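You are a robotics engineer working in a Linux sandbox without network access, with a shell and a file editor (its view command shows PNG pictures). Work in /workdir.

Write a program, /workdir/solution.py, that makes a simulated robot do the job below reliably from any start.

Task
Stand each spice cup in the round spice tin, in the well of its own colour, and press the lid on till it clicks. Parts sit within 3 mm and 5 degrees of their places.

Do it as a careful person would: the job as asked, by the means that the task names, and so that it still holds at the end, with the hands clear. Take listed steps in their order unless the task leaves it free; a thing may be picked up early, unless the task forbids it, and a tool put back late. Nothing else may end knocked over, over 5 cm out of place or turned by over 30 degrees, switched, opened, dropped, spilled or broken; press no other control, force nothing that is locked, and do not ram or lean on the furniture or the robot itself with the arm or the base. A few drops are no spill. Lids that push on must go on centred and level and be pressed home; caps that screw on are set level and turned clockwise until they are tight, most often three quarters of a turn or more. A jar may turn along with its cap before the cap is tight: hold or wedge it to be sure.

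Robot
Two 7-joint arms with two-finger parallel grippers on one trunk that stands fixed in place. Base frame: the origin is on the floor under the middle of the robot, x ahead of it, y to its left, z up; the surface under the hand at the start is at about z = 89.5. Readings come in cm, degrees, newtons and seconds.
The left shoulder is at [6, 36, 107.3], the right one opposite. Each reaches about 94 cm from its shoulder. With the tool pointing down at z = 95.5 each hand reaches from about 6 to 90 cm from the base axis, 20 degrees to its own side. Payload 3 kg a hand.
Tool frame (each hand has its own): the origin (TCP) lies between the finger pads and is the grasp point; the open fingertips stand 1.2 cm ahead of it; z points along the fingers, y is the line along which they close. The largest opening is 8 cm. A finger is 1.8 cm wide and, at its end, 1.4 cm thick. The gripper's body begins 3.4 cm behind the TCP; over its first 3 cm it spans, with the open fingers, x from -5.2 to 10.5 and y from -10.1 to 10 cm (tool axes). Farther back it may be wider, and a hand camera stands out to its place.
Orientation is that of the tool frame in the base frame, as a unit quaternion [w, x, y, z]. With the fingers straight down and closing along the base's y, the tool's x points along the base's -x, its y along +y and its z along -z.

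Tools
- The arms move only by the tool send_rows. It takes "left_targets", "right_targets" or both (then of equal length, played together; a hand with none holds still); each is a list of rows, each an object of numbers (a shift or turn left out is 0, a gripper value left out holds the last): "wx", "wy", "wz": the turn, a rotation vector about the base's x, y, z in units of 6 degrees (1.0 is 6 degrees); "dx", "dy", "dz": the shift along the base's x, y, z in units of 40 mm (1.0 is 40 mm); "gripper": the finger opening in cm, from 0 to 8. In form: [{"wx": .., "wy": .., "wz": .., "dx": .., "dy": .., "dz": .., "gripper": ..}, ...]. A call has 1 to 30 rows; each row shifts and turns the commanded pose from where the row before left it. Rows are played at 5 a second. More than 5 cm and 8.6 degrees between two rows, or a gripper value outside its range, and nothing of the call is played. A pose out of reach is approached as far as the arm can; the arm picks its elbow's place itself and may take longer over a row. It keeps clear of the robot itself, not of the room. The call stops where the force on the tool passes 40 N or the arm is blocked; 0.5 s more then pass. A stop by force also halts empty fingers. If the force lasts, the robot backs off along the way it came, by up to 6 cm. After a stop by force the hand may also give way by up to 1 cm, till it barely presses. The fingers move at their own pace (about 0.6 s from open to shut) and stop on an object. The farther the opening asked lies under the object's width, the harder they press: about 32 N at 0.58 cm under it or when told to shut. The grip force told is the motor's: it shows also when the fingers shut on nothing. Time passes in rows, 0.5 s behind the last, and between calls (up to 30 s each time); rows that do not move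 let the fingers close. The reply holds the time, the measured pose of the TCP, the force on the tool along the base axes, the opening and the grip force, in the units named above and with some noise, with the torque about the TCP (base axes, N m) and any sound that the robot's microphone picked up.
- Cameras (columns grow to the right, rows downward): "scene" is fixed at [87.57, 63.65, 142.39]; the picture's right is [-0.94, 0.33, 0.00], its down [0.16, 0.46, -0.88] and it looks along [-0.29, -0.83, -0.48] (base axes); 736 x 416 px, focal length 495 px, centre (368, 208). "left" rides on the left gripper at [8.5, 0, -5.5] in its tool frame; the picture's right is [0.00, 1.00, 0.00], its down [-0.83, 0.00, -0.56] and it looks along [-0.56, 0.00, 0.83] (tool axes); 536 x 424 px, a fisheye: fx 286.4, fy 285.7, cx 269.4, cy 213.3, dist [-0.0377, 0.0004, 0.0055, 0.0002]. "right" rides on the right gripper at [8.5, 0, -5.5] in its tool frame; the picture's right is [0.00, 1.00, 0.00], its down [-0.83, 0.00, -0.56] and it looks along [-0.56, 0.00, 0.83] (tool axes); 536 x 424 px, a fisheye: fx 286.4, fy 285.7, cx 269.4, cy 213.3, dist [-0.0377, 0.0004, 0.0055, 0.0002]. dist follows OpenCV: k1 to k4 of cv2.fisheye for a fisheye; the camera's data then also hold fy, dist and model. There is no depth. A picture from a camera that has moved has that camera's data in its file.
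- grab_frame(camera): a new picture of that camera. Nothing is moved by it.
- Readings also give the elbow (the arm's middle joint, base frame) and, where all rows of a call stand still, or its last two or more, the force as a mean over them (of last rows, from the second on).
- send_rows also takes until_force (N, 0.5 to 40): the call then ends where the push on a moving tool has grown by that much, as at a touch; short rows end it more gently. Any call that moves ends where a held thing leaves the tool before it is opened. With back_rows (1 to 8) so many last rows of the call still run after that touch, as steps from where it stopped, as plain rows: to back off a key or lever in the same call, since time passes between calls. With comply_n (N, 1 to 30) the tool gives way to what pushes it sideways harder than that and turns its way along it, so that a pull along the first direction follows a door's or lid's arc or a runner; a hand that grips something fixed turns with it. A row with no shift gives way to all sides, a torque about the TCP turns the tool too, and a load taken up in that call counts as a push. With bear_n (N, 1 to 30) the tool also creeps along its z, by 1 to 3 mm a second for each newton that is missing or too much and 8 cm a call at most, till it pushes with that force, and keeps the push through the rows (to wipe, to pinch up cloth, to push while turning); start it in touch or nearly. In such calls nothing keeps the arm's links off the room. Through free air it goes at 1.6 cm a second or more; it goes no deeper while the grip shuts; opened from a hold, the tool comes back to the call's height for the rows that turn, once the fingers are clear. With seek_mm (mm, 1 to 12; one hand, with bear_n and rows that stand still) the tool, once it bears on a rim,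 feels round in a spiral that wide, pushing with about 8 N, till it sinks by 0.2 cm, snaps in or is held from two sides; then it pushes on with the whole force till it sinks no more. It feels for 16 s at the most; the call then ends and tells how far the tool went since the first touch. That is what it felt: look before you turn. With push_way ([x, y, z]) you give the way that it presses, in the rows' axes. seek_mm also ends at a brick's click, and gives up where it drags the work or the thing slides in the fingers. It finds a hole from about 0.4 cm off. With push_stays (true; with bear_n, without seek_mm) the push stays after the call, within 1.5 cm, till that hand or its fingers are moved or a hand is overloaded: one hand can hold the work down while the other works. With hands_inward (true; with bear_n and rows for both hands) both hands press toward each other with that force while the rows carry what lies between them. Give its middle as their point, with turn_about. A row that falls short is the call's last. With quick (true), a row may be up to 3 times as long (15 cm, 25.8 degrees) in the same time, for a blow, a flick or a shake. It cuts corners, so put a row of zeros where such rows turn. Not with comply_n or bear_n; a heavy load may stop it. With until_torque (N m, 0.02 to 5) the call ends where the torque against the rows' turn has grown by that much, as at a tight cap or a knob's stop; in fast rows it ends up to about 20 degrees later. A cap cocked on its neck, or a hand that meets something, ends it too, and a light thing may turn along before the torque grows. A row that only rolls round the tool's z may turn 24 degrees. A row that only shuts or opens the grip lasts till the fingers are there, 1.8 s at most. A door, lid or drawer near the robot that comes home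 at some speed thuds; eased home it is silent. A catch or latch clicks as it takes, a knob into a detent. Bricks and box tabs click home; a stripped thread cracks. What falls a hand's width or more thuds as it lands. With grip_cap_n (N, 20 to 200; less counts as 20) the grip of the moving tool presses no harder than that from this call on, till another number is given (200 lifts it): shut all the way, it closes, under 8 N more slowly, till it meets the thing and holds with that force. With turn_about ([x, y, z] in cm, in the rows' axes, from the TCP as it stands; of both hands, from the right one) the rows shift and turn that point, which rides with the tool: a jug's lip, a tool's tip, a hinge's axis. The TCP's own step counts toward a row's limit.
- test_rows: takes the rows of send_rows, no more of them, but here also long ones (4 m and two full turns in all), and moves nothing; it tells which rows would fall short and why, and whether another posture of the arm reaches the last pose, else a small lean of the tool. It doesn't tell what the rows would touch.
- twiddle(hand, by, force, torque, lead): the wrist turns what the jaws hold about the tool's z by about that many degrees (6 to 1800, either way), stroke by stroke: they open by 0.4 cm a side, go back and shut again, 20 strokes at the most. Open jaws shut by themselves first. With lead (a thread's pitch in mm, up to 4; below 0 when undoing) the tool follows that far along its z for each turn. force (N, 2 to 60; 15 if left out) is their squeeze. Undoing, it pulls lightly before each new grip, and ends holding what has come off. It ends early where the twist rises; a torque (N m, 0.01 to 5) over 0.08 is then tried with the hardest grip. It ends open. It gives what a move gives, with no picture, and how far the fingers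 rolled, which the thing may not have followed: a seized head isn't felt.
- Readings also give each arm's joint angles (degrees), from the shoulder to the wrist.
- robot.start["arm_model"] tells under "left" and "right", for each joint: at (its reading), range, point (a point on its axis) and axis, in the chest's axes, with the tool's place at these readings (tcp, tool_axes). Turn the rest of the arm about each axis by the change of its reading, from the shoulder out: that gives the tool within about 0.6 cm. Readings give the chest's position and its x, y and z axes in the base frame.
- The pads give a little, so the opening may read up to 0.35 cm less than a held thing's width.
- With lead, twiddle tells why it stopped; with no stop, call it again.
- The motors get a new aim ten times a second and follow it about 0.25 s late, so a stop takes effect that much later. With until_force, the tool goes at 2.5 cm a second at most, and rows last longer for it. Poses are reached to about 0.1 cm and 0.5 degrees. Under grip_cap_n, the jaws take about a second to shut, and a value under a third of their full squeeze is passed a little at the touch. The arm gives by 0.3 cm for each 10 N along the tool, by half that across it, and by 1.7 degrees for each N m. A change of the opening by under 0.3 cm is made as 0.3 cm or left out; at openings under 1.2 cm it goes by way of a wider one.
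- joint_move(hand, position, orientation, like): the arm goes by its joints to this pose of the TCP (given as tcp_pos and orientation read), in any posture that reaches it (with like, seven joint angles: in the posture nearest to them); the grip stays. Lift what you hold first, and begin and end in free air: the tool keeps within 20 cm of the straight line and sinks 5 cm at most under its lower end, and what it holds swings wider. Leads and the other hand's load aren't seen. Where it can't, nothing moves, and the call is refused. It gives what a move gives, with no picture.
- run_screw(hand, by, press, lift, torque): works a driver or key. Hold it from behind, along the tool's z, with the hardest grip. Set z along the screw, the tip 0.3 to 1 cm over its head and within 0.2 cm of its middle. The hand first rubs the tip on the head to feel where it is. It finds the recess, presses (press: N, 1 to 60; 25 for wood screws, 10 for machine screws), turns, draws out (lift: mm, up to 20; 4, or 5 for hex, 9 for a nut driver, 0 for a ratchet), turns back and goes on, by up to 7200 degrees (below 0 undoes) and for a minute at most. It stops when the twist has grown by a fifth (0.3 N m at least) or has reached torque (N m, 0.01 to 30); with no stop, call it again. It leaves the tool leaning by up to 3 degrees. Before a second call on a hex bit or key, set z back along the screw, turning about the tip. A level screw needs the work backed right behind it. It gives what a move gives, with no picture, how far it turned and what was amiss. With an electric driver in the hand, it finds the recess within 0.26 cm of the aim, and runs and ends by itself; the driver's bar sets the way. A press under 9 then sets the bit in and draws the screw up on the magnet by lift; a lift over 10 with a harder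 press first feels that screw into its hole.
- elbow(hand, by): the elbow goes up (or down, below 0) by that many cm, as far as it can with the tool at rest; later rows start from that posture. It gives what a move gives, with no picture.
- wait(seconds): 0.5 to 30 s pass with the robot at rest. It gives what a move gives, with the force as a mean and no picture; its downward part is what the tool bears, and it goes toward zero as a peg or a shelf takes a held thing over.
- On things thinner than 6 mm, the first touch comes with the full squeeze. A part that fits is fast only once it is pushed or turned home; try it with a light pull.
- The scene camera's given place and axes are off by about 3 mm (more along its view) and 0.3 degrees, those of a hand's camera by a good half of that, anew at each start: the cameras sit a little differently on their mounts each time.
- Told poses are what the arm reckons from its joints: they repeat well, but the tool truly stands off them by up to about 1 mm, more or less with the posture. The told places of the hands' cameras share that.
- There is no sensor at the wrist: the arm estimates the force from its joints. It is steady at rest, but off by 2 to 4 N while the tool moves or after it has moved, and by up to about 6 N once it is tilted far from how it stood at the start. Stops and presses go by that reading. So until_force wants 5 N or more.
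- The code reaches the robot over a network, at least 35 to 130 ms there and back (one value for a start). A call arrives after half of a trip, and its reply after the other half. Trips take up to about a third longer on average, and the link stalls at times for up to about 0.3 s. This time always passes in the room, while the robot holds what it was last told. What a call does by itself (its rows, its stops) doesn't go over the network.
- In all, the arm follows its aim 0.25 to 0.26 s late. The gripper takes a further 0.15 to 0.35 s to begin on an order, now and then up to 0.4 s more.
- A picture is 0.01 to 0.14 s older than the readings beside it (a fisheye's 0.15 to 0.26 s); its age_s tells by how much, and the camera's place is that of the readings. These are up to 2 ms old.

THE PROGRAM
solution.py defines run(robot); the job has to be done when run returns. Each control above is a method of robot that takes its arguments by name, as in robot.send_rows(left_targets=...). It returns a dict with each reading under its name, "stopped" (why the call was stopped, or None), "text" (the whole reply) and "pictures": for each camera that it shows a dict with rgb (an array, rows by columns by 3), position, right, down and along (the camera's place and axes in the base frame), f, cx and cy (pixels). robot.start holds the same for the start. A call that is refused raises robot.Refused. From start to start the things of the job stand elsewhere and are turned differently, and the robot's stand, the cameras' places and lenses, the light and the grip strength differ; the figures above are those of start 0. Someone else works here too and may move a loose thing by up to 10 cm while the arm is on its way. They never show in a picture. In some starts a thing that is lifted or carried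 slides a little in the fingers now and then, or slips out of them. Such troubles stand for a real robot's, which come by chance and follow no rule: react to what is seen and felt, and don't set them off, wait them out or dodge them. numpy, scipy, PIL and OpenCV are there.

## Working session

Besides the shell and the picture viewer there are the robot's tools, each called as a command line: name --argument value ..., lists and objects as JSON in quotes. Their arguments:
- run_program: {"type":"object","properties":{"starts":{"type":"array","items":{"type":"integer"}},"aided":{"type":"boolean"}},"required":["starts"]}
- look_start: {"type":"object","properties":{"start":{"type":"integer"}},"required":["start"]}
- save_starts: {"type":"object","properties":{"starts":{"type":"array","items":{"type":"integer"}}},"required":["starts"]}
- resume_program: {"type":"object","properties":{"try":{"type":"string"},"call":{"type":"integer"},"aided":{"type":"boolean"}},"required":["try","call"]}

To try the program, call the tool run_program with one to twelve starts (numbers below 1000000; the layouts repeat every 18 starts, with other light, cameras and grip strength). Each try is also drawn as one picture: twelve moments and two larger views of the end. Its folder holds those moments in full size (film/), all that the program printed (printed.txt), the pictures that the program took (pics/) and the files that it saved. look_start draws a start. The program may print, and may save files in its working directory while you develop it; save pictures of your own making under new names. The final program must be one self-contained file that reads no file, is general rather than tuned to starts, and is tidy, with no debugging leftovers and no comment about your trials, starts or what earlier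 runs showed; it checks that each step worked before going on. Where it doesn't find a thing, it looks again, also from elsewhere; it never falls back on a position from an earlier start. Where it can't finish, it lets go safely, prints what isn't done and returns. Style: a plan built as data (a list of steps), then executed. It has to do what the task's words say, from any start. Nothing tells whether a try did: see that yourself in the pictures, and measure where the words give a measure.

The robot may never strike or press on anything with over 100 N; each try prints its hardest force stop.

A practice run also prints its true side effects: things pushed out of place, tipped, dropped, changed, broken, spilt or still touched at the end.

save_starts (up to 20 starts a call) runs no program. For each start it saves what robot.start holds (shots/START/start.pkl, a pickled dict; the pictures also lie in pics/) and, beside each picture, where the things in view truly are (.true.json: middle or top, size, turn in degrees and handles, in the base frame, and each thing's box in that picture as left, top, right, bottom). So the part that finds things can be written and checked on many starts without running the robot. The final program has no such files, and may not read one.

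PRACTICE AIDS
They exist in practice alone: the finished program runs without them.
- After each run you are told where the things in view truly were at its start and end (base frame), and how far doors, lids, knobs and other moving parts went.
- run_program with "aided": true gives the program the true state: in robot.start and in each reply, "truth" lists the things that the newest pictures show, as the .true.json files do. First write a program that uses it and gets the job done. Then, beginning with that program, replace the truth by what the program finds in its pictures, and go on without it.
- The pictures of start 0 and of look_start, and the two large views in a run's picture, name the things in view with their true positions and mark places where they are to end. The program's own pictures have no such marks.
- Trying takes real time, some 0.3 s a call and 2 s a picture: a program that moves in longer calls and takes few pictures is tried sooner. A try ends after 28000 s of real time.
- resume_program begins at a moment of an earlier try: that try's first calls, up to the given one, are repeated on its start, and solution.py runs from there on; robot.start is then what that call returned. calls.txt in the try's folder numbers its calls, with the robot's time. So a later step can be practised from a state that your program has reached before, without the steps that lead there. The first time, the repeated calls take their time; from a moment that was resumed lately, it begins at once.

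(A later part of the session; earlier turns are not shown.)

```bash
cd /workdir && ls -la && wc -l src/*.py && cat mk.py tail_inject.py tail_log.py
```

```text
total 44648
drwxr-xr-x  9 agent agent     4096 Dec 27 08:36 .
drwxr-xr-x 22 root  root      4096 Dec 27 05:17 ..
-rw-r--r--  1 agent agent     5546 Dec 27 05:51 calib.py
-rw-r--r--  1 agent agent     3942 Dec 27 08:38 case_fits.pkl
-rw-r--r--  1 agent agent 45486322 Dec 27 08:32 cases.pkl
-rw-r--r--  1 agent agent     1935 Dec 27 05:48 colstat.py
-rw-r--r--  1 agent agent     1519 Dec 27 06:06 dev.py
-rw-r--r--  1 agent agent      678 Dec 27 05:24 dump.py
-rw-r--r--  1 agent agent     1053 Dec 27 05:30 geo.py
-rw-r--r--  1 agent agent      602 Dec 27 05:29 grid.py
-rw-r--r--  1 agent agent      466 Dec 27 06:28 mk.py
-rw-r--r--  1 agent agent     1216 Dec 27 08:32 mkcases.py
-rw-r--r--  1 agent agent      417 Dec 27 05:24 mont.py
-rw-r--r--  1 agent agent      509 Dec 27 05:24 mont2.py
drwxr-xr-x  2 agent agent     4096 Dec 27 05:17 pics
-rw-r--r--  1 agent agent     4722 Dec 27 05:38 probe2.py
drwxr-xr-x 26 agent agent     4096 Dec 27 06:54 runs
drwxr-xr-x 20 agent agent     4096 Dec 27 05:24 shots
-rw-r--r--  1 agent agent      329 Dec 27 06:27 show.py
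-rw-r--r--  1 agent agent      553 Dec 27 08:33 showcases.py
-rw-r--r--  1 agent agent    70674 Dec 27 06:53 solution.py
drwxr-xr-x  2 agent agent     4096 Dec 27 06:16 src
drwxr-xr-x  2 agent agent     4096 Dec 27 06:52 src_v1
drwxr-xr-x  3 agent agent     4096 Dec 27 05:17 start0
-rw-r--r--  1 agent agent      498 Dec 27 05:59 t_blue.py
-rw-r--r--  1 agent agent     2050 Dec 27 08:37 t_cases.py
-rw-r--r--  1 agent agent     1146 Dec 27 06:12 t_cl.py
-rw-r--r--  1 agent agent     1619 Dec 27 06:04 t_close.py
-rw-r--r--  1 agent agent      959 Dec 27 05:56 t_find.py
-rw-r--r--  1 agent agent     1215 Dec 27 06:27 t_gam.py
-rw-r--r--  1 agent agent     1260 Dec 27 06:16 t_plan.py
-rw-r--r--  1 agent agent      317 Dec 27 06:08 t_sv.py
-rw-r--r--  1 agent agent     1175 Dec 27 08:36 t_true.py
-rw-r--r--  1 agent agent     1011 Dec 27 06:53 tail_inject.py
-rw-r--r--  1 agent agent     1757 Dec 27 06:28 tail_log.py
-rw-r--r--  1 agent agent      495 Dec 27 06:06 tail_survey.py
-rw-r--r--  1 agent agent     3942 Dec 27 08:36 true_fits.pkl
drwxr-xr-x  2 agent agent     4096 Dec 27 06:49 view
  328 src/a_model.py
  419 src/b_vision.py
  104 src/c_arms.py
  200 src/d_room.py
  403 src/e_job.py
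 1454 total
import glob,sys,re
src=''.join(open(f).read() for f in sorted(glob.glob('/workdir/src/[a-y]_*.py')))
if len(sys.argv)>1: src='\n'.join(l.replace('print(','_note(') if l.endswith('# DEBUG') else l for l in src.split('\n'))
else: src='\n'.join(l for l in src.split('\n') if not l.endswith('# DEBUG'))
for t in sys.argv[1:]: src+='\n\n'+open('/workdir/'+t).read()
open('/workdir/solution.py','w').write(src)
compile(src,'s','exec'); print(len(src.split('\n')),'lines')
# test only: let go of carried things on purpose, to exercise the recovery
import random as _random
_random.seed()
_travel=Job.travel
_hit=Counter()
def _inj(self,hand,goal):
    if self.held and hand==self.hand and _hit[self.held.name]<1 and apart(goal.pos,self.room.tin.pos)<9 and apart(goal.pos,self.tool.pos)>6 and (_random.random()<_P or self.held.name=='lid'):
        _hit[self.held.name]+=1
        rows=self.arms.rows(hand,self.room.route(hand,self.tool,goal,1.4,self.held),3.5)
        left=np.cumsum([4*np.hypot(r['dx'],r['dy']) for r in rows][::-1])[::-1]
        d=_random.uniform(1,16 if self.held.name=='lid' else 12); k=int(np.argmin(abs(left-d)))
        rows=[dict(r) for r in (rows+STILL)[:k+4]]; rows[max(k-1,0)]['gripper']=self.held.shape.knob_width+2.0
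        _note('  INJECT',self.held.name,round(d,1))
        self.arms.send(hand,rows); self.arms.go(hand,self.tool.raised(3)); self.arms.grip(hand,0)
        raise Setback('test drop')
    _travel(self,hand,goal)
Job.travel=_inj
_P=0.5
import pickle as _pickle, time as _time
np.set_printoptions(suppress=True,precision=2,linewidth=200)
_f=open('trace.txt','w')
_print=print
def _note(*a): _print(*a,file=_f,flush=True)
def print(*a):
    _note(*a)
    if not a[0].startswith("Done"): _print(*a)
class _Logged:
    def __init__(s,robot):
        s._r=robot; s.start=robot.start; s.Refused=robot.Refused; s.last=robot.start; s.n=0
        s.log=[('start',c,dict(pictures={c:robot.start['pictures'][c]},truth=robot.start.get('truth')),s._st()) for c in ('left','right','scene')]
    def _st(s): return {k:v for k,v in s.last.items() if k not in('pictures',)}
    def grab_frame(s,camera):
        r=s._r.grab_frame(camera=camera); s.n+=1; s.log.append((f'call{s.n}',camera,dict(r),s._st())); _note(f'   [{s.n}] pic {len(s.log)-1} {camera}'); return r
    def __getattr__(s,k):
        def f(**kw):
            r=getattr(s._r,k)(**kw); s.n+=1
            if k!='test_rows': s.last=r
            h='left' if 'left_targets' in kw or kw.get('hand')=='left' else 'right'
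            ex=[l[:130] for l in r['text'].split('\n') if not l.startswith(('left_','right_','chest','clock','stops so far')) and 'joints allow' not in l and l.strip()]
            _note(f'   [{s.n}] t={r.get("clock")} {h[0]} n={len(kw.get(h+"_targets",[]))}',r.get(h+'_tcp_pos'),'w',r.get(h+'_width'),'F',r.get(h+'_contact_force'),{a:b for a,b in kw.items() if 'targets' not in a} or '',ex or '')
            return r
        return f
_run=run
def run(robot):
    r=_Logged(robot)
    try: _run(r)
    finally:
        for e in r.log:
            p=e[2]['pictures'][e[1]]=dict(e[2]['pictures'][e[1]]); p['rgb']=cv2.imencode('.png',p['rgb'])[1]
        _pickle.dump(r.log,open('log.pkl','wb')); _note('cpu',_time.process_time())
```

```bash
cd /workdir && cat src/a_model.py
```

```text
"""Stand eight spice cups in the wells of their colours, then press the tin's lid on.

Lengths are in cm, angles in degrees and poses in the robot's base frame.
"""
from collections import Counter, namedtuple
from dataclasses import dataclass, replace
from functools import cached_property, lru_cache, partial

import cv2
import numpy as np
from scipy import ndimage
from scipy.optimize import linear_sum_assignment
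from scipy.spatial.transform import Rotation

UP = np.array([0.0, 0.0, 1.0])
BENCH = 89.5
HANDS = ("right", "left")
SIDE = {"left": 1, "right": -1}


class Setback(Exception):
    """A step didn't go as planned and has to be tried again."""


# ---------------------------------------------------------------- geometry

def unit(v):
    return v / (np.linalg.norm(v, axis=-1, keepdims=True) + 1e-12)


def turn(rotvec):
    return Rotation.from_rotvec(rotvec, degrees=True).as_matrix()


def rotvec(matrix):
    return Rotation.from_matrix(matrix).as_rotvec(degrees=True)


def angle_between(a, b):
    return np.degrees(np.arccos(np.clip(unit(a) @ unit(b), -1, 1)))


def swing(a, b):
    """The shortest rotation that takes direction a to direction b."""
    return turn(unit(np.cross(a, b)) * angle_between(a, b))


def heading(angle):
    angle = np.radians(angle)
    return np.stack([np.cos(angle), np.sin(angle), np.zeros_like(angle)], -1)


def azimuth(v):
    return np.degrees(np.arctan2(v[1], v[0]))


def apart(a, b):
    """Distance as seen from above."""
    return np.linalg.norm((np.asarray(a) - b)[..., :2], axis=-1)


class Pose(namedtuple("Pose", "pos rot")):
    def apply(self, points):
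        return points @ self.rot.T + self.pos

    def local(self, points):
        return (points - self.pos) @ self.rot

    def times(self, other):
        return Pose(self.apply(other.pos), self.rot @ other.rot)

    def inverse(self):
        return Pose(-self.pos @ self.rot, self.rot.T)

    def raised(self, height):
        return Pose(self.pos + height * UP, self.rot)


def freedom(shift, tilt=0, frame=np.eye(3), pivot=np.zeros(3)):
    """How far a thing may be off, along a frame's axes and about them through a pivot: columns of (shift, turn)."""
    basis = np.zeros((6, 6))
    basis[:3, :3] = frame * shift
    basis[3:, 3:] = frame * np.radians(tilt)
    basis[:3, 3:] = np.cross(pivot, basis[3:, 3:].T).T
    return basis


# ---------------------------------------------------------------- the parts

BLANK, OUTLINE, CREASE, HUE_CREASE = range(4)      # how a corner of a profile shows in pictures


class Lathe:
    """A solid of revolution. Its profile runs from the axis at the foot to the axis at the top."""
    CELL, PAD = 0.04, 3.0

    def __init__(self, profile, patches=(), knob_width=0.0, grip_height=0.0):
        self.profile = np.array([corner[:2] for corner in profile], float)
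        self.marks = [corner[2] for corner in profile]
        self.radius, self.height = self.profile.max(0)
        self.knob_width, self.grip_height = knob_width, grip_height
        along = unit(np.diff(self.profile, axis=0))
        self.normals = np.c_[along[:, 1], -along[:, 0]]
        # Painted spots: r, z, the normal's r and z, weight, whether black, and the angle round the axis.
        self.patches = np.array([(*patch, angle) for patch in patches
                                 for angle in np.radians(np.arange(0, 360, 20))])
        self.hull = cv2.convexHull(self.profile.astype(np.float32))[:, 0]
        self.shell = np.vstack([r * heading(np.arange(0, 360, 10)) + z * UP for r, z in self.hull if r > 0])

    @cached_property
    def _distances(self):
        r, z = np.meshgrid(np.arange(0, self.radius + self.PAD, self.CELL),
                           np.arange(-self.PAD, self.height + self.PAD, self.CELL), indexing="ij")
        section = np.vstack([self.profile, self.profile[::-1] * [-1, 1]]).astype(np.float32)
        return -np.vectorize(lambda a, b: cv2.pointPolygonTest(section, (a, b), True))(r, z)

    def distance(self, points):
        """Signed distance of points, given in the solid's frame, from its surface."""
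        cell = np.stack([np.hypot(points[..., 0], points[..., 1]), points[..., 2] + self.PAD], -1) / self.CELL
        near = np.clip(np.rint(cell), 0, np.array(self._distances.shape) - 1).astype(int)
        beyond = np.maximum(np.linalg.norm(cell - near, axis=-1) - 1, 0) * self.CELL
        return self._distances[near[..., 0], near[..., 1]] + beyond

    def edges(self, eye):
        """The edges that may show from an eye: points, tangents, and how much brightness counts."""
        eye_r, eye_angle = np.hypot(*eye[:2]) + 1e-9, azimuth(eye)
        parts = []
        for i, ((r, z), mark) in enumerate(zip(self.profile, self.marks)):
            if mark == BLANK:
                continue
            angles = np.linspace(0, 360, int(16 + 16 * r), endpoint=False)
            facing = [n_r * (eye_r * np.cos(np.radians(angles)) - r) + n_z * (eye[2] - z) > 0
                      for n_r, n_z in self.normals[i - 1:i + 1]]
            shown = facing[0] != facing[1] if mark == OUTLINE else facing[0] | facing[1]
            parts.append(arc(z * UP, r, eye_angle + angles[shown], 0.1 if mark == HUE_CREASE else 1.0))
            n_r, n_z = self.normals[i]
            if self.marks[i + 1] != BLANK and n_r > 0.9:
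                cosine = (r - n_z * (eye[2] - z) / n_r) / eye_r
                heights = np.arange(z + 0.15, self.profile[i + 1, 1] - 0.1, 0.3)
                for side in (-1, 1) if abs(cosine) < 0.95 else ():
                    line = r * heading(eye_angle + side * np.degrees(np.arccos(cosine))) + heights[:, None] * UP
                    parts.append((line, np.tile(UP, (len(line), 1)), np.ones(len(line))))
        return join(parts)


def arc(centre, radius, angles, brightness=1.0):
    return centre + radius * heading(angles), heading(angles + 90), np.full(len(angles), brightness)


def join(parts):
    return tuple(np.concatenate(column) for column in zip(*parts))


def cup_shape(r):
    return Lathe([(0, 0, BLANK), (r - 0.3, 0, OUTLINE), (r, 0.26, OUTLINE), (r, 3.12, OUTLINE),
                  (r - 0.34, 3.12, CREASE), (r - 0.34, 2.4, BLANK), (0.45, 2.4, BLANK), (0.45, 3.85, BLANK),
                  (0.75, 4.0, OUTLINE), (0.75, 4.75, OUTLINE), (0.6, 4.9, OUTLINE), (0, 4.9, BLANK)],
                 patches=[(r, 0.7, 1, 0, 1, 0), (r, 1.6, 1, 0, 1, 0), (r, 2.5, 1, 0, 1, 0),
                          (r - 0.17, 3.12, 0, 1, 0.8, 0), (0.75, 4.4, 1, 0, 0.4, 0), (0.35, 4.9, 0, 1, 0.3, 0),
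                          (r - 0.6, 0, 0, -1, 1, 0), (r / 3, 0, 0, -1, 0.5, 0)],
                 knob_width=1.38, grip_height=4.55)


LID_SHAPE = Lathe([(0, 1.2, BLANK), (8.85, 1.2, BLANK), (8.85, 0, BLANK), (9.12, 0, BLANK),
                   (9.1, 1.44, HUE_CREASE), (0.9, 1.5, BLANK), (0.9, 2.3, BLANK), (1.38, 2.48, OUTLINE),
                   (1.38, 3.75, OUTLINE), (1.15, 4.0, OUTLINE), (0, 4.0, BLANK)],
                  patches=[(8.5, 1.5, 0, 1, 1, 0), (6.5, 1.5, 0, 1, 0.5, 0), (4.0, 1.5, 0, 1, 0.3, 0),
                           (1.38, 3.0, 1, 0, 1, 1), (0.7, 4.0, 0, 1, 0.7, 1)],
                  knob_width=2.76, grip_height=3.3)
TIN_SHAPE = Lathe([(0, 0, BLANK), (8.75, 0, BLANK), (8.75, 5.6, HUE_CREASE), (8.43, 5.6, OUTLINE),
                   (8.43, 0.35, BLANK), (0, 0.35, BLANK)])
WELL_RING, WELL_FLOOR, WELL_TOP, WELL_PLAY = 5.85, 0.4, 1.3, 0.07
LID_SEAT = 4.4                                     # height of the closed lid's lower edge

CENTRE_CUP = "orange"
RING_CUPS = ("yellow", "red", "green", "blue", "purple", "black", "white")
CUPS = RING_CUPS + (CENTRE_CUP,)
SHAPES = {**dict.fromkeys(RING_CUPS, cup_shape(2.33)), CENTRE_CUP: cup_shape(2.88),
          "lid": LID_SHAPE, "tin": TIN_SHAPE}


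@dataclass
class Thing:
    """A cup (named by its colour) or the lid, with the pose of the middle of its foot."""
    name: str
    pose: Pose

    @property
    def shape(self):
        return SHAPES[self.name]

    @property
    def pos(self):
        return self.pose.pos

    @property
    def axis(self):
        return self.pose.rot[:, 2]

    @property
    def tilt(self):
        return angle_between(self.axis, UP)

    @property
    def middle(self):
        return self.pos + self.axis * self.shape.height / 2

    @property
    def knob(self):
        return self.pos + self.axis * self.shape.grip_height

    @property
    def shell(self):
        return self.pose.apply(self.shape.shell)

    @property
    def bottom(self):
        return self.shell[:, 2].min()

    @property
    def stands_on_bench(self):
        return self.tilt < 6 and self.pos[2] < BENCH + 0.25

    @property
    def parts(self):
        return [self]

    def at(self, pose):
        return replace(self, pose=pose)

    def nudged(self, motion):
        """Shifted, and turned about its middle."""
        rot = turn(np.degrees(motion[3:]))
        return self.at(Pose(self.middle + motion[:3] + rot @ (self.pos - self.middle), rot @ self.pose.rot))

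    def distance(self, points):
        return self.shape.distance(self.pose.local(points))

    def hides(self, points, eye):
        rays = unit(eye - points)
        size = np.hypot(self.shape.radius, self.shape.height / 2)
        nearest = ((self.middle - points) * rays).sum(1)
        close = np.linalg.norm(points + nearest[:, None] * rays - self.middle, axis=1) < size
        steps = np.maximum(nearest[close, None] + np.arange(-size, size, 0.15), 0)
        hidden = np.zeros(len(points), bool)
        hidden[close] = (self.distance(points[close, None] + steps[..., None] * rays[close, None]) < -0.05).any(1)
        return hidden

    def local_edges(self, eye):
        return self.shape.edges(eye)

    def edges(self, eye):
        points, tangents, brightness = self.local_edges(self.pose.local(eye))
        return self.pose.apply(points), tangents @ self.pose.rot.T, brightness


class SunkCup(Thing):
    """A cup inside the tin, where its foot doesn't show."""

    def local_edges(self, eye):
        edges = self.shape.edges(eye)
        return tuple(column[edges[0][:, 2] > WELL_TOP] for column in edges)


@dataclass
class Tin(Thing):
    ring: tuple = ()                               # the wells' colours, counter-clockwise from the tin's x
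    seated: frozenset = frozenset()                # the cups that stand in their wells

    @property
    def parts(self):
        return [self] + [standing(colour, self.seat(colour), SunkCup) for colour in self.seated]

    def well(self, colour):
        if colour == CENTRE_CUP:
            return WELL_FLOOR * UP
        return WELL_RING * heading(self.ring.index(colour) * 360 / len(self.ring)) + WELL_FLOOR * UP

    def seat(self, name):
        """Where a cup's or the lid's foot belongs."""
        return self.pose.apply(LID_SEAT * UP if name == "lid" else self.well(name))

    def offset(self, thing):
        """How far a cup's or the lid's middle is from where it belongs."""
        return np.linalg.norm(thing.middle - standing(thing.name, self.seat(thing.name)).middle)

    def local_edges(self, eye):
        parts = [self.shape.edges(eye)]
        for colour in CUPS:
            floor, radius = self.well(colour), SHAPES[colour].radius + WELL_PLAY
            if colour in self.seated:
                parts.append(standing(colour, floor, SunkCup).edges(eye))
                continue
            towards = azimuth(eye - floor)
            parts.append(arc(floor + (WELL_TOP - WELL_FLOOR) * UP, radius, towards + np.arange(-75, 76, 10)))
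            parts.append(arc(floor, radius - 0.02, towards + np.arange(105, 256, 10)))
        return join(parts)


def standing(name, pos, kind=Thing):
    return kind(name, Pose(np.array(pos, float), np.eye(3)))


# ---------------------------------------------------------------- the hand

def box_surface(low, high, spacing):
    axes = [np.linspace(a, b, int(np.ceil((b - a) / spacing)) + 1) for a, b in zip(low, high)]
    grid = np.stack(np.meshgrid(*axes), -1).reshape(-1, 3)
    return grid[(np.isclose(grid, low) | np.isclose(grid, high)).any(1)]


CAMERA = Pose(np.array([8.5, 0, -5.5]), np.array([[0, -0.83, -0.56], [1, 0, 0], [0, -0.56, 0.83]]))
PALM = box_surface((-2.3, -10.1, -7), (2.3, 10.1, -3.4), 0.9)
BODY = np.vstack([PALM,
                  box_surface((-3.2, -10.4, -11), (3.2, 10.4, -7), 1.6),
                  box_surface((-5.2, -1.8, -8), (-2.3, 1.8, -4.2), 0.9),
                  box_surface((-4.6, -4.6, -22), (4.6, 9, -11), 2.3),
                  CAMERA.apply(box_surface((-1.7, -1.7, -2.4), (1.7, 1.7, 0.3), 0.9))])
FINGERTIP = 1.2
FINGER = np.vstack([box_surface((-0.9, 0, -0.9), (0.9, 1.4, FINGERTIP), 0.35),
                    box_surface((-1.0, 0.6, -2.0), (1.0, 2.1, -0.9), 0.4),
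                    box_surface((-1.1, 0.6, -3.4), (1.1, 2.7, -2.0), 0.4)])


def fingers(width):
    one = FINGER + [0, width / 2, 0]
    return np.vstack([one, one * [1, -1, 1]])
```

```bash
cd /workdir && cat src/b_vision.py
```

```text
# ---------------------------------------------------------------- pictures

SIGHT = 55                                         # farther off, a cup is too small to be told
BENCH_RGB = np.array([140, 120, 60]) / 255
# Soft ranges (0 below the first value, 1 between the middle two) of hue, saturation and value,
# in a picture that is balanced so that the bench has BENCH_RGB.
ANY = (-2, -1, 999, 1000)
COLOURS = {
    "red": ((-22, -12, 20, 26), (0.5, 0.7, 2, 3), (0.08, 0.16, 2, 3)),
    "orange": ((17, 23, 36, 41), (0.72, 0.86, 2, 3), (0.18, 0.28, 2, 3)),
    "yellow": ((36, 42, 56, 64), (0.8, 0.9, 2, 3), (0.22, 0.32, 2, 3)),
    "green": ((58, 72, 160, 175), (0.35, 0.55, 2, 3), (0.06, 0.13, 2, 3)),
    "blue": ((180, 195, 240, 252), (0.2, 0.4, 2, 3), (0.08, 0.16, 2, 3)),
    "purple": ((240, 254, 325, 335), (0.2, 0.4, 2, 3), (0.07, 0.14, 2, 3)),
    "white": (ANY, (-2, -1, 0.27, 0.42), (0.2, 0.32, 2, 3)),
    "black": (ANY, ANY, (-2, -1, 0.19, 0.28)),
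    "bench": ((32, 38, 56, 64), (0.26, 0.36, 0.86, 0.94), (0.17, 0.25, 2, 3)),
}


def to_hsv(rgb):
    hsv = cv2.cvtColor(rgb.astype(np.float32), cv2.COLOR_RGB2HSV)
    hsv[..., 0] = (hsv[..., 0] + 25) % 360 - 25
    return hsv


def sample(image, uv):
    """Bilinear lookup at pixel positions of any shape; zero outside the picture."""
    flat = uv.reshape(-1, 2).astype(np.float32)
    block = np.pad(flat, ((0, 256 - len(flat) % 256), (0, 0))).reshape(-1, 256, 2)
    values = cv2.remap(image, block, None, cv2.INTER_LINEAR).reshape(-1, *image.shape[2:])
    return values[:len(flat)].reshape(uv.shape[:-1] + image.shape[2:])


class View:
    """A picture with its camera; for a hand's camera, also the tool's pose and the opening."""

    def __init__(self, picture, tool=None, width=0.0):
        self.picture, self.tool = picture, tool
        self.eye = np.array(picture["position"], float)
        self.axes = np.array([picture["right"], picture["down"], picture["along"]], float)
        self.clear = self._clear_pixels(width)
        rgb = self._balanced(cv2.GaussianBlur(picture["rgb"].astype(np.float32) / 255, (0, 0), 0.7))
        self.hsv = to_hsv(rgb)
        self.tones = rgb ** 0.6                    # brings out the edges of dark things
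        self._colours = {}

    def _clear_pixels(self, width):
        """1 where the room shows: not the frame's border, the lens's dark corners or the own hand."""
        clear = np.zeros(self.picture["rgb"].shape[:2], np.float32)
        clear[4:-4, 4:-4] = 1
        if self.tool is not None:
            rows, columns = np.indices(clear.shape)
            clear[np.hypot(columns - self.picture["cx"], rows - self.picture["cy"]) > self.picture["f"]] = 0
            for points, size in ((fingers(width), 0.22), (PALM, 0.65)):
                points = self.tool.apply(points)
                radii = size * self.picture["f"] / np.linalg.norm(points - self.eye, axis=1)
                for (u, v), radius in zip(self.project(points), radii):
                    cv2.circle(clear, (round(u), round(v)), round(radius), 0, -1)
        return clear

    def _balanced(self, rgb):
        hue, saturation, value = np.moveaxis(to_hsv(rgb), -1, 0)
        bench = (abs(hue - 49) < 17) & (abs(saturation - 0.55) < 0.27) & (value > 0.2) & (self.clear > 0)
        return rgb * (BENCH_RGB / np.median(rgb[bench], axis=0)).astype(np.float32) if bench.any() else rgb

    def project(self, points):
        x, y, z = np.moveaxis((points - self.eye) @ self.axes.T, -1, 0)
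        camera = self.picture
        if camera.get("model") == "fisheye":
            r = np.hypot(x, y) + 1e-9
            theta = np.arctan2(r, z)
            scale = theta * np.polyval([*camera["dist"][::-1], 1], np.minimum(theta, 1.5) ** 2) / r
        else:
            scale = 1 / np.maximum(z, 1e-3)
        return np.stack([camera["cx"] + camera["f"] * x * scale,
                         camera["cy"] + camera.get("fy", camera["f"]) * y * scale], -1)

    def colour(self, name):
        """How well each pixel has this colour, from 0 to 1."""
        if name not in self._colours:
            match = np.prod([np.interp(self.hsv[..., i], limits, (0, 1, 1, 0))
                             for i, limits in enumerate(COLOURS[name])], axis=0)
            if name == "black":
                match *= 1 - np.max([self.colour(other) for other in ("red", "green", "blue", "purple")], axis=0)
            self._colours[name] = match.astype(np.float32)
        return self._colours[name]

    def clear_of(self, things):
        """Like `clear`, but also without the pixels that these things cover."""
        clear = self.clear.copy()
        for thing in things:
            if angle_between(thing.middle - self.eye, self.axes[2]) < 80:
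                outline = self.project(thing.shell + 0.4 * unit(thing.shell - thing.middle))
                cv2.fillConvexPoly(clear, cv2.convexHull(outline.astype(np.int32)), 0)
        return clear

    def sees(self, points, things=()):
        seen = (sample(self.clear, self.project(points)) > 0.9) & (np.linalg.norm(points - self.eye, axis=-1) < SIGHT)
        for part in (part for thing in things for part in thing.parts):
            seen[seen] = ~part.hides(points[seen], self.eye)
        return seen

    def nearest_edges(self, uv, normals, span, brightness):
        """Offset along each normal to the strongest edge within span pixels, and a weight for it."""
        steps = np.arange(-span - 1, span + 1.01, 0.5)
        line = uv[:, None] + normals[:, None] * steps[:, None]
        across = normals[:, None, ::-1] * [1, -1]
        rgb = sum(sample(self.tones, line + k * across) for k in (-1.2, 0, 1.2)) / 3
        red, green, blue = np.moveaxis(rgb[:, 2:] - rgb[:, :-2], -1, 0)
        strength = np.sqrt((brightness[:, None] * (red + green + blue) / 3) ** 2
                           + (red - green) ** 2 / 2 + ((red + green) / 2 - blue) ** 2 / 2)
        before, here, after = strength[:, :-2], strength[:, 1:-1], strength[:, 2:]
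        peaks = here * ((here >= before) & (here >= after)) * np.exp(-0.5 * (steps[2:-2] / span) ** 2)
        best = np.arange(len(uv)), peaks.argmax(1)
        bend = np.minimum(before[best] - 2 * here[best] + after[best], -1e-9)
        offsets = steps[2:-2][best[1]] + np.clip(0.25 * (before[best] - after[best]) / bend, -0.3, 0.3)
        return offsets, np.interp(peaks[best], (0.008, 0.03), (0, 1))


# ---------------------------------------------------------------- fitting and finding

def fit_edges(thing, views, basis, others=(), spans=(4, 3, 2, 1.5)):
    """Lay a thing's edges on those in the pictures. Returns it and the share of edges that agree."""
    start, state, support = thing, np.zeros(6), 0.0
    for span in spans:
        rows = []
        for view in views:
            points, tangents, brightness = thing.edges(view.eye)
            seen = view.sees(points, [thing, *others])
            points, tangents, brightness = points[seen], tangents[seen], brightness[seen]
            uv = view.project(points)
            normals = unit(view.project(points + 0.01 * tangents) - uv)[:, ::-1] * [1, -1]
            slope = np.stack([((view.project(points + step) - uv) * normals).sum(1) * 100
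                              for step in np.eye(3) / 100], 1)
            jacobian = np.hstack([slope, np.cross(points - thing.middle, slope)]) @ basis
            rows.append((jacobian, *view.nearest_edges(uv, normals, span, brightness)))
        jacobian, offsets, weights = join(rows)
        if len(offsets) < 12:
            return thing, 0.0
        step = np.zeros(6)
        for scale in (span, span / 2, span / 3, span / 3):
            trust = weights / (1 + ((offsets - jacobian @ step) / scale) ** 2)
            step = np.linalg.solve(jacobian.T * trust @ jacobian + np.eye(6), jacobian.T * trust @ offsets - state)
        state += step
        thing = start.nudged(basis @ state)
        support = np.mean(weights * (abs(offsets - jacobian @ step) < 1.2))
    return thing, support


def colour_match(name, feet, axes, views, others=()):
    """For many poses of a cup or the lid: how well its colour fills its outline and stops there."""
    shape, colour = SHAPES[name], "white" if name == "lid" else name
    r, z, normal_r, normal_z, area, black, angle = (column[:, None] for column in shape.patches.T)
    around = heading(np.arange(0, 360, 15))
    feet, axes = feet[:, None], axes[:, None]
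    total, seen = 0.0, 0.0
    for view in views:
        sight = unit(view.eye - feet - axes * shape.height / 2)
        sideways = unit(np.cross(axes, sight + 1e-6))
        radial = np.cos(angle) * np.cross(sideways, axes) + np.sin(angle) * sideways
        spots = feet + z * axes + r * radial
        facing = ((normal_r * radial + normal_z * axes) * unit(view.eye - spots)).sum(-1)
        weights = area[:, 0] * np.maximum(facing, 0)

        outward = around[:, :1] * sideways + around[:, 1:2] * np.cross(sight, sideways)
        rise = (outward * axes).sum(-1, keepdims=True)
        corner = shape.hull[(rise * shape.hull[:, 1] + np.sqrt(abs(1 - rise ** 2)) * shape.hull[:, 0]).argmax(-1)]
        band = feet + corner[..., 1:] * axes + corner[..., :1] * unit(outward - rise * axes) + 0.55 * outward

        shown = weights * view.sees(spots.reshape(-1, 3), others).reshape(weights.shape)
        band_shown = view.sees(band.reshape(-1, 3), others).reshape(band.shape[:2])
        uv = view.project(spots)
        paint = sample(view.colour(colour), uv)
        if black.any():
            paint = np.where(black[:, 0], sample(view.colour("black"), uv), paint)
        inside = (shown * paint).sum(1) / (shown.sum(1) + 1e-6)
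        outside = (band_shown * sample(view.colour(colour), view.project(band))).sum(1) / (band_shown.sum(1) + 1e-6)
        share = shown.sum(1) / weights.sum(1)
        total, seen = total + share * (inside - 0.8 * outside), seen + share
    return total / np.maximum(seen, 0.4)


def fit_colour(thing, views, basis, rounds=4, count=150):
    """Search round a pose, in ever narrower clouds of tries, for the best colour match."""
    random = np.random.default_rng(0)
    mean, spread = np.zeros(6), np.ones(6)
    for _ in range(rounds):
        tries = mean + spread * np.vstack([np.zeros(6), random.normal(size=(count, 6))])
        motions = tries @ basis.T
        axes = Rotation.from_rotvec(motions[:, 3:]).apply(thing.axis)
        feet = thing.middle + motions[:, :3] - axes * thing.shape.height / 2
        scores = colour_match(thing.name, feet, axes, views) - 0.004 * (tries ** 2).sum(1)
        best = tries[np.argsort(-scores)[:count // 12]]
        mean, spread = best.mean(0), 0.7 * best.std(0) + 0.25 * spread
    return thing.nudged(basis @ mean)


Sighting = namedtuple("Sighting", "thing score")
NOT_SEEN = Sighting(None, 0.0)
SURE = 0.55                                        # the score from which a sighting is believed


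def best_of(sightings):
    return max(sightings, key=lambda sighting: sighting.score, default=NOT_SEEN)


def examine(guess, views, play, others, spans=(4, 3, 2, 1.5)):
    """Fit a cup or the lid near a guess; it scores by how well both its edges and its colour agree."""
    thing, support = fit_edges(guess, views, play, others, spans)
    match = colour_match(thing.name, thing.pos[None], thing.axis[None], views, others)[0]
    return Sighting(thing, np.sqrt(max(match, 0) * support))


STEP = 0.5
GRID = np.stack(np.meshgrid(np.arange(35, 110, STEP), np.arange(-75, 65, STEP), [BENCH], indexing="ij"), -1)[:, :, 0]


@lru_cache(maxsize=32)
def grid_pixels(view, height):
    uv = view.project(GRID + height * UP)
    return uv, view.sees(GRID + height * UP).astype(np.float32)


def ring_kernel(outer, inner=0.0):
    cells = np.arange(-round(outer / STEP), round(outer / STEP) + 1) * STEP
    distance = np.hypot(*np.meshgrid(cells, cells))
    return ((distance <= outer) & (distance >= inner)).astype(np.float32)


def plan_view(views, colour, height, outer, inner=0.0):
    """For each place on the bench: how much of a level disc or ring at this height has the colour."""
    kernel = ring_kernel(outer, inner)
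    amount = seen = 0.0
    for view in views:
        uv, clear = grid_pixels(view, height)
        amount, seen = amount + clear * sample(view.colour(colour), uv), seen + clear
    amount, seen = (cv2.filter2D(a, -1, kernel / kernel.sum()) for a in (amount, seen))
    return amount / np.maximum(seen, 0.5)


def peaks(scores, count, least, places=GRID):
    tops = (scores == ndimage.maximum_filter(scores, 9)) & (scores > least)
    return places[tops][np.argsort(-scores[tops])[:count]]


def find_standing(name, views, others):
    """Look for a cup or the lid that stands anywhere on the bench."""
    radius = SHAPES[name].radius
    if name == "lid":
        scores = plan_view(views, "white", 1.5, 8.5) * plan_view(views, "black", 3.2, 1.0)
    else:
        scores = plan_view(views, name, 2.6, radius) - 0.7 * plan_view(views, name, 2.6, 5.0, 4.0)
    scores *= np.minimum(plan_view(views, "bench", 0, radius + 3, radius + 0.5) / 0.3, 1)
    for other in others:
        if other.name in ("tin", "lid"):
            scores[apart(GRID, other.pos) < other.shape.radius] = 0
    spots = peaks(scores, 6, max(0.1, 0.3 * scores.max()))
    return best_of(fit_again(standing(name, spot), views, others) for spot in spots)


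def likely_poses(name, views, near, count=60):
    """Poses near a spot, all unlike each other, in which a cup's or the lid's colours fit the pictures."""
    random, heights, lid = np.random.default_rng(0), np.arange(2, 10.0), name == "lid"
    odds = np.array([(plan_view(views, "black", h, 1.0) * plan_view(views, "white", h - 1.8, 5.0, 2.5) if lid
                      else plan_view(views, name, h, 2.3) - 0.5 * plan_view(views, name, h, 5.5, 4.5))
                     * (sum(grid_pixels(view, h)[1] for view in views) > 1.5) for h in heights], float)
    odds = ((np.maximum(odds, 0) * (apart(GRID, near) < 20)) ** 2 + 1e-12).ravel()
    cores = random.choice((GRID + heights[:, None, None, None] * UP).reshape(-1, 3), 4000, p=odds / odds.sum())
    axes = unit(random.normal(size=cores.shape) + 4 * lid * UP)
    core = 3.2 if lid else 1.7
    scores = colour_match(name, cores - core * axes, axes, views)
    best = np.argsort(-scores)[:400]
    cores, axes, scores = cores[best], axes[best], scores[best]
    for spread in np.linspace(0.5, 0.15, 16):
        new_cores = cores + spread * random.normal(size=cores.shape)
        new_axes = unit(axes + (0.1 if lid else 0.3) * spread * random.normal(size=axes.shape))
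        new_scores = colour_match(name, new_cores - core * new_axes, new_axes, views)
        better = new_scores > scores
        cores[better], axes[better], scores[better] = new_cores[better], new_axes[better], new_scores[better]
    while count and scores.max() > 0.3:
        k = scores.argmax()
        scores[np.linalg.norm(cores - cores[k], axis=1) + (9 if lid else 3) * np.linalg.norm(axes - axes[k], axis=1) < 1.3] = 0
        count -= 1
        yield Thing(name, Pose(cores[k] - core * axes[k], swing(UP, axes[k])))


def find_fallen(name, views, others, near):
    """Look, in pictures from several sides of a spot, for a cup or the lid that lies in any way and on anything."""
    rough = [examine(guess, views, freedom(0.5, 10), (), (8, 5, 3)) for guess in likely_poses(name, views, near)]
    rough = sorted((sighting for sighting in rough if rests(sighting.thing, others)), key=lambda sighting: -sighting.score)
    return best_of(examine(guess, views, freedom(0.3, 5), others, (5, 3, 2, 1.5)) for guess, _ in rough[:6])


def rests(thing, others):
    """Whether a pose is neither sunk in the bench nor afloat in the air."""
    gaps = [part.distance(thing.shell).min() for other in others for part in other.parts]
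    return thing.bottom > BENCH - 1.2 and min(gaps + [thing.bottom - BENCH]) < 1.5


def find_anyhow(name, views, others, tin, near):
    """Look for a cup or the lid on the bench, in or on the tin, or fallen; the plainest answer is preferred."""
    sightings = [find_standing(name, views, others)]
    fallen = find_fallen(name, views, others, near)
    sightings.append(fallen._replace(score=fallen.score - 0.04))
    if name in CUPS:
        for well in set(CUPS) - tin.seated:
            sightings.append(fit_again(standing(name, tin.seat(well), SunkCup), views, others))
    print("  anyhow", [(float(round(s.score, 2)), s.thing.middle, round(s.thing.tilt)) for s in sightings if s.score > 0.4])  # DEBUG
    return best_of(sightings)


def looks_bare(view, spot, radius):
    """False if the picture shows something other than the bench within this radius of a spot."""
    points = GRID[apart(GRID, spot) < radius]
    covered = view.sees(points) & (sample(view.colour("bench"), view.project(points)) < 0.5)
    return covered.mean() < 0.25


def fit_again(thing, views, others):
    """Measure a cup or the lid close to where it is thought to be."""
    if thing.stands_on_bench:
        upright = standing(thing.name, [*thing.pos[:2], BENCH])
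        return examine(fit_colour(upright, views, freedom((0.8, 0.8, 0))), views, freedom((1, 1, 0.03)), others)
    return examine(thing, views, freedom(0.2, 3), others, (6, 4, 3, 2, 1.5))


def fit_held(thing, view):
    """Measure how a cup or the lid hangs in the fingers. A slide or swing counts only if it shows clearly."""
    play = freedom((0.15, 0.1, 0.15), (1, 3, 0), view.tool.rot, view.tool.pos - thing.middle)
    guesses = [(thing, 0.15, 0.0), (thing, 1, 0.04), (fit_colour(thing, [view], 4 * play), 4, 0.1)]
    guesses += [(thing.nudged(np.r_[slide * view.tool.rot[:, 2], 0, 0, 0]), 1, 0.1) for slide in (0.55, 1.1)]
    sightings = []
    for guess, size, doubt in guesses:
        fitted, support = fit_edges(guess, [view], size * play, (), (8, 5, 3, 2, 1.5) if size >= 1 else (3, 2, 1.5))
        sightings.append(Sighting(fitted, support - doubt))
    return best_of(sightings)


def looks_seated(name, tin, view):
    """Whether a picture shows clearly that a cup is down in its well, and not caught on the well's edge."""
    seated = standing(name, tin.seat(name), SunkCup)
    guesses = [seated, seated.nudged(np.r_[0.8 * UP, 0, 0, 0])]
    guesses += [seated.nudged(np.r_[0.15 * way + 0.55 * UP, 0.15 * np.cross(way, UP)])
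                for way in heading(np.arange(0, 360, 60))]
    play = freedom((0.1, 0.1, 0.15), (2, 2, 0))
    cup, support = best_of(Sighting(*fit_edges(guess, [view], play, [tin])) for guess in guesses)
    print("  seated?", name, round(support, 2), cup.pos - tin.seat(name), round(cup.tilt, 1))  # DEBUG
    return support > 0.6 and tin.offset(cup) < 0.25 and cup.tilt < 4


def fit_tin(tin, views, others=()):
    return Sighting(*fit_edges(tin, views, freedom((1, 1, 0.3), (0, 0, 4)), others, (8, 5, 3, 2, 1.5)))


def find_tin(views, ring=(), seated=frozenset(), others=()):
    """Look for the tin by its ring of colours. Reads the wells' order if it isn't known yet."""
    maps = {name: plan_view(views, name, WELL_FLOOR + 3.1, SHAPES[name].radius, 1.7) if name in seated
            else plan_view(views, name, WELL_TOP - 0.4, 1.6) for name in CUPS}
    circle = ring_kernel(WELL_RING + 0.3, WELL_RING - 0.3).astype(np.uint8)
    scores = 2 * maps[CENTRE_CUP] + sum(cv2.dilate(maps[name], circle) for name in RING_CUPS)
    count = len(RING_CUPS)
    sightings = []
    for spot in peaks(scores, 2, 3.0):
        cells = ((spot + WELL_RING * heading(np.arange(count * 24) * 15 / count) - GRID[0, 0]) / STEP)[:, 1::-1]
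        wells = np.array([sample(maps[name], cells) for name in ring or RING_CUPS]).reshape(count, count, 24)
        options = []
        for phase in range(24):
            orders = ([np.roll(np.arange(count), shift) for shift in range(count)] if ring
                      else [linear_sum_assignment(wells[..., phase].T, maximize=True)[1]])
            options += [(wells[order, np.arange(count), phase].sum(), phase, order) for order in orders]
        match, phase, order = max(options, key=lambda option: option[0])
        yaw = phase * 15 / count + (order.argmin() * 360 / count if ring else 0)
        tin = Tin("tin", Pose(spot, turn(yaw * UP)), ring or tuple(RING_CUPS[i] for i in order), seated)
        if match > 2.0:
            sightings.append(fit_tin(fit_tin(tin, views, others).thing, views, others))
    return best_of(sightings)


class Clutter:
    """The bench's top and what else stands on it, in cells of 1 cm."""
    PLAN = GRID[::2, ::2]
    CELLS = PLAN[:, :, None] + np.arange(1, 19)[:, None] * UP

    def __init__(self, views, things):
        self.top = self._bench_top(views, things)
        unknown = self.top & np.all([apart(self.PLAN, thing.pos) > thing.shape.radius + 2 for thing in things], 0)
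        pixels = [view.project(self.CELLS) for view in views]
        shown = [sample(view.clear, uv) > 0.9 for view, uv in zip(views, pixels)]
        solid = np.zeros(self.CELLS.shape[:3], bool)
        for colour in CUPS:
            # A thing fills the cells that have its colour in every view; it counts as an upright prism.
            votes = sum(seen & (sample(cv2.dilate(view.colour(colour), np.ones((3, 3))), uv) > 0.4)
                        for view, seen, uv in zip(views, shown, pixels))
            agreed = votes == sum(shown)
            low = (agreed & (votes >= 3))[..., :9]
            labels, count = ndimage.label(low.any(-1) & unknown, np.ones((3, 3)))
            for outline in (labels == label for label in range(1, count + 1)):
                if low[outline, :4].any(-1).sum() >= 8:
                    areas = agreed[outline].sum(0)
                    ends = (areas < 0.55 * np.maximum.accumulate(areas))
                    solid[outline, :np.append(ends, True).argmax()] = True
        self.gaps = ndimage.distance_transform_edt(~solid) if solid.any() else np.full(solid.shape, 99.0)

    def _bench_top(self, views, things):
        clear = [view.clear_of(things) for view in views]
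        seen = sum(sample(mask, view.project(self.PLAN)) for view, mask in zip(views, clear))
        bench = sum(sample(mask * view.colour("bench"), view.project(self.PLAN)) for view, mask in zip(views, clear))
        bare = ndimage.binary_opening((bench > 0.8 * seen) & (seen > 2.5), iterations=2)
        for thing in things:
            bare |= apart(self.PLAN, thing.pos) < thing.shape.radius
        top = np.zeros(bare.shape, np.uint8)
        cv2.fillConvexPoly(top, cv2.convexHull(np.argwhere(bare)[:, ::-1].astype(np.int32)), 1)
        return ndimage.binary_erosion(top, iterations=2)

    def distance(self, points):
        cells = np.moveaxis(points - self.CELLS[0, 0, 0], -1, 0)
        return ndimage.map_coordinates(self.gaps, cells, order=1, cval=99) - 0.5
```

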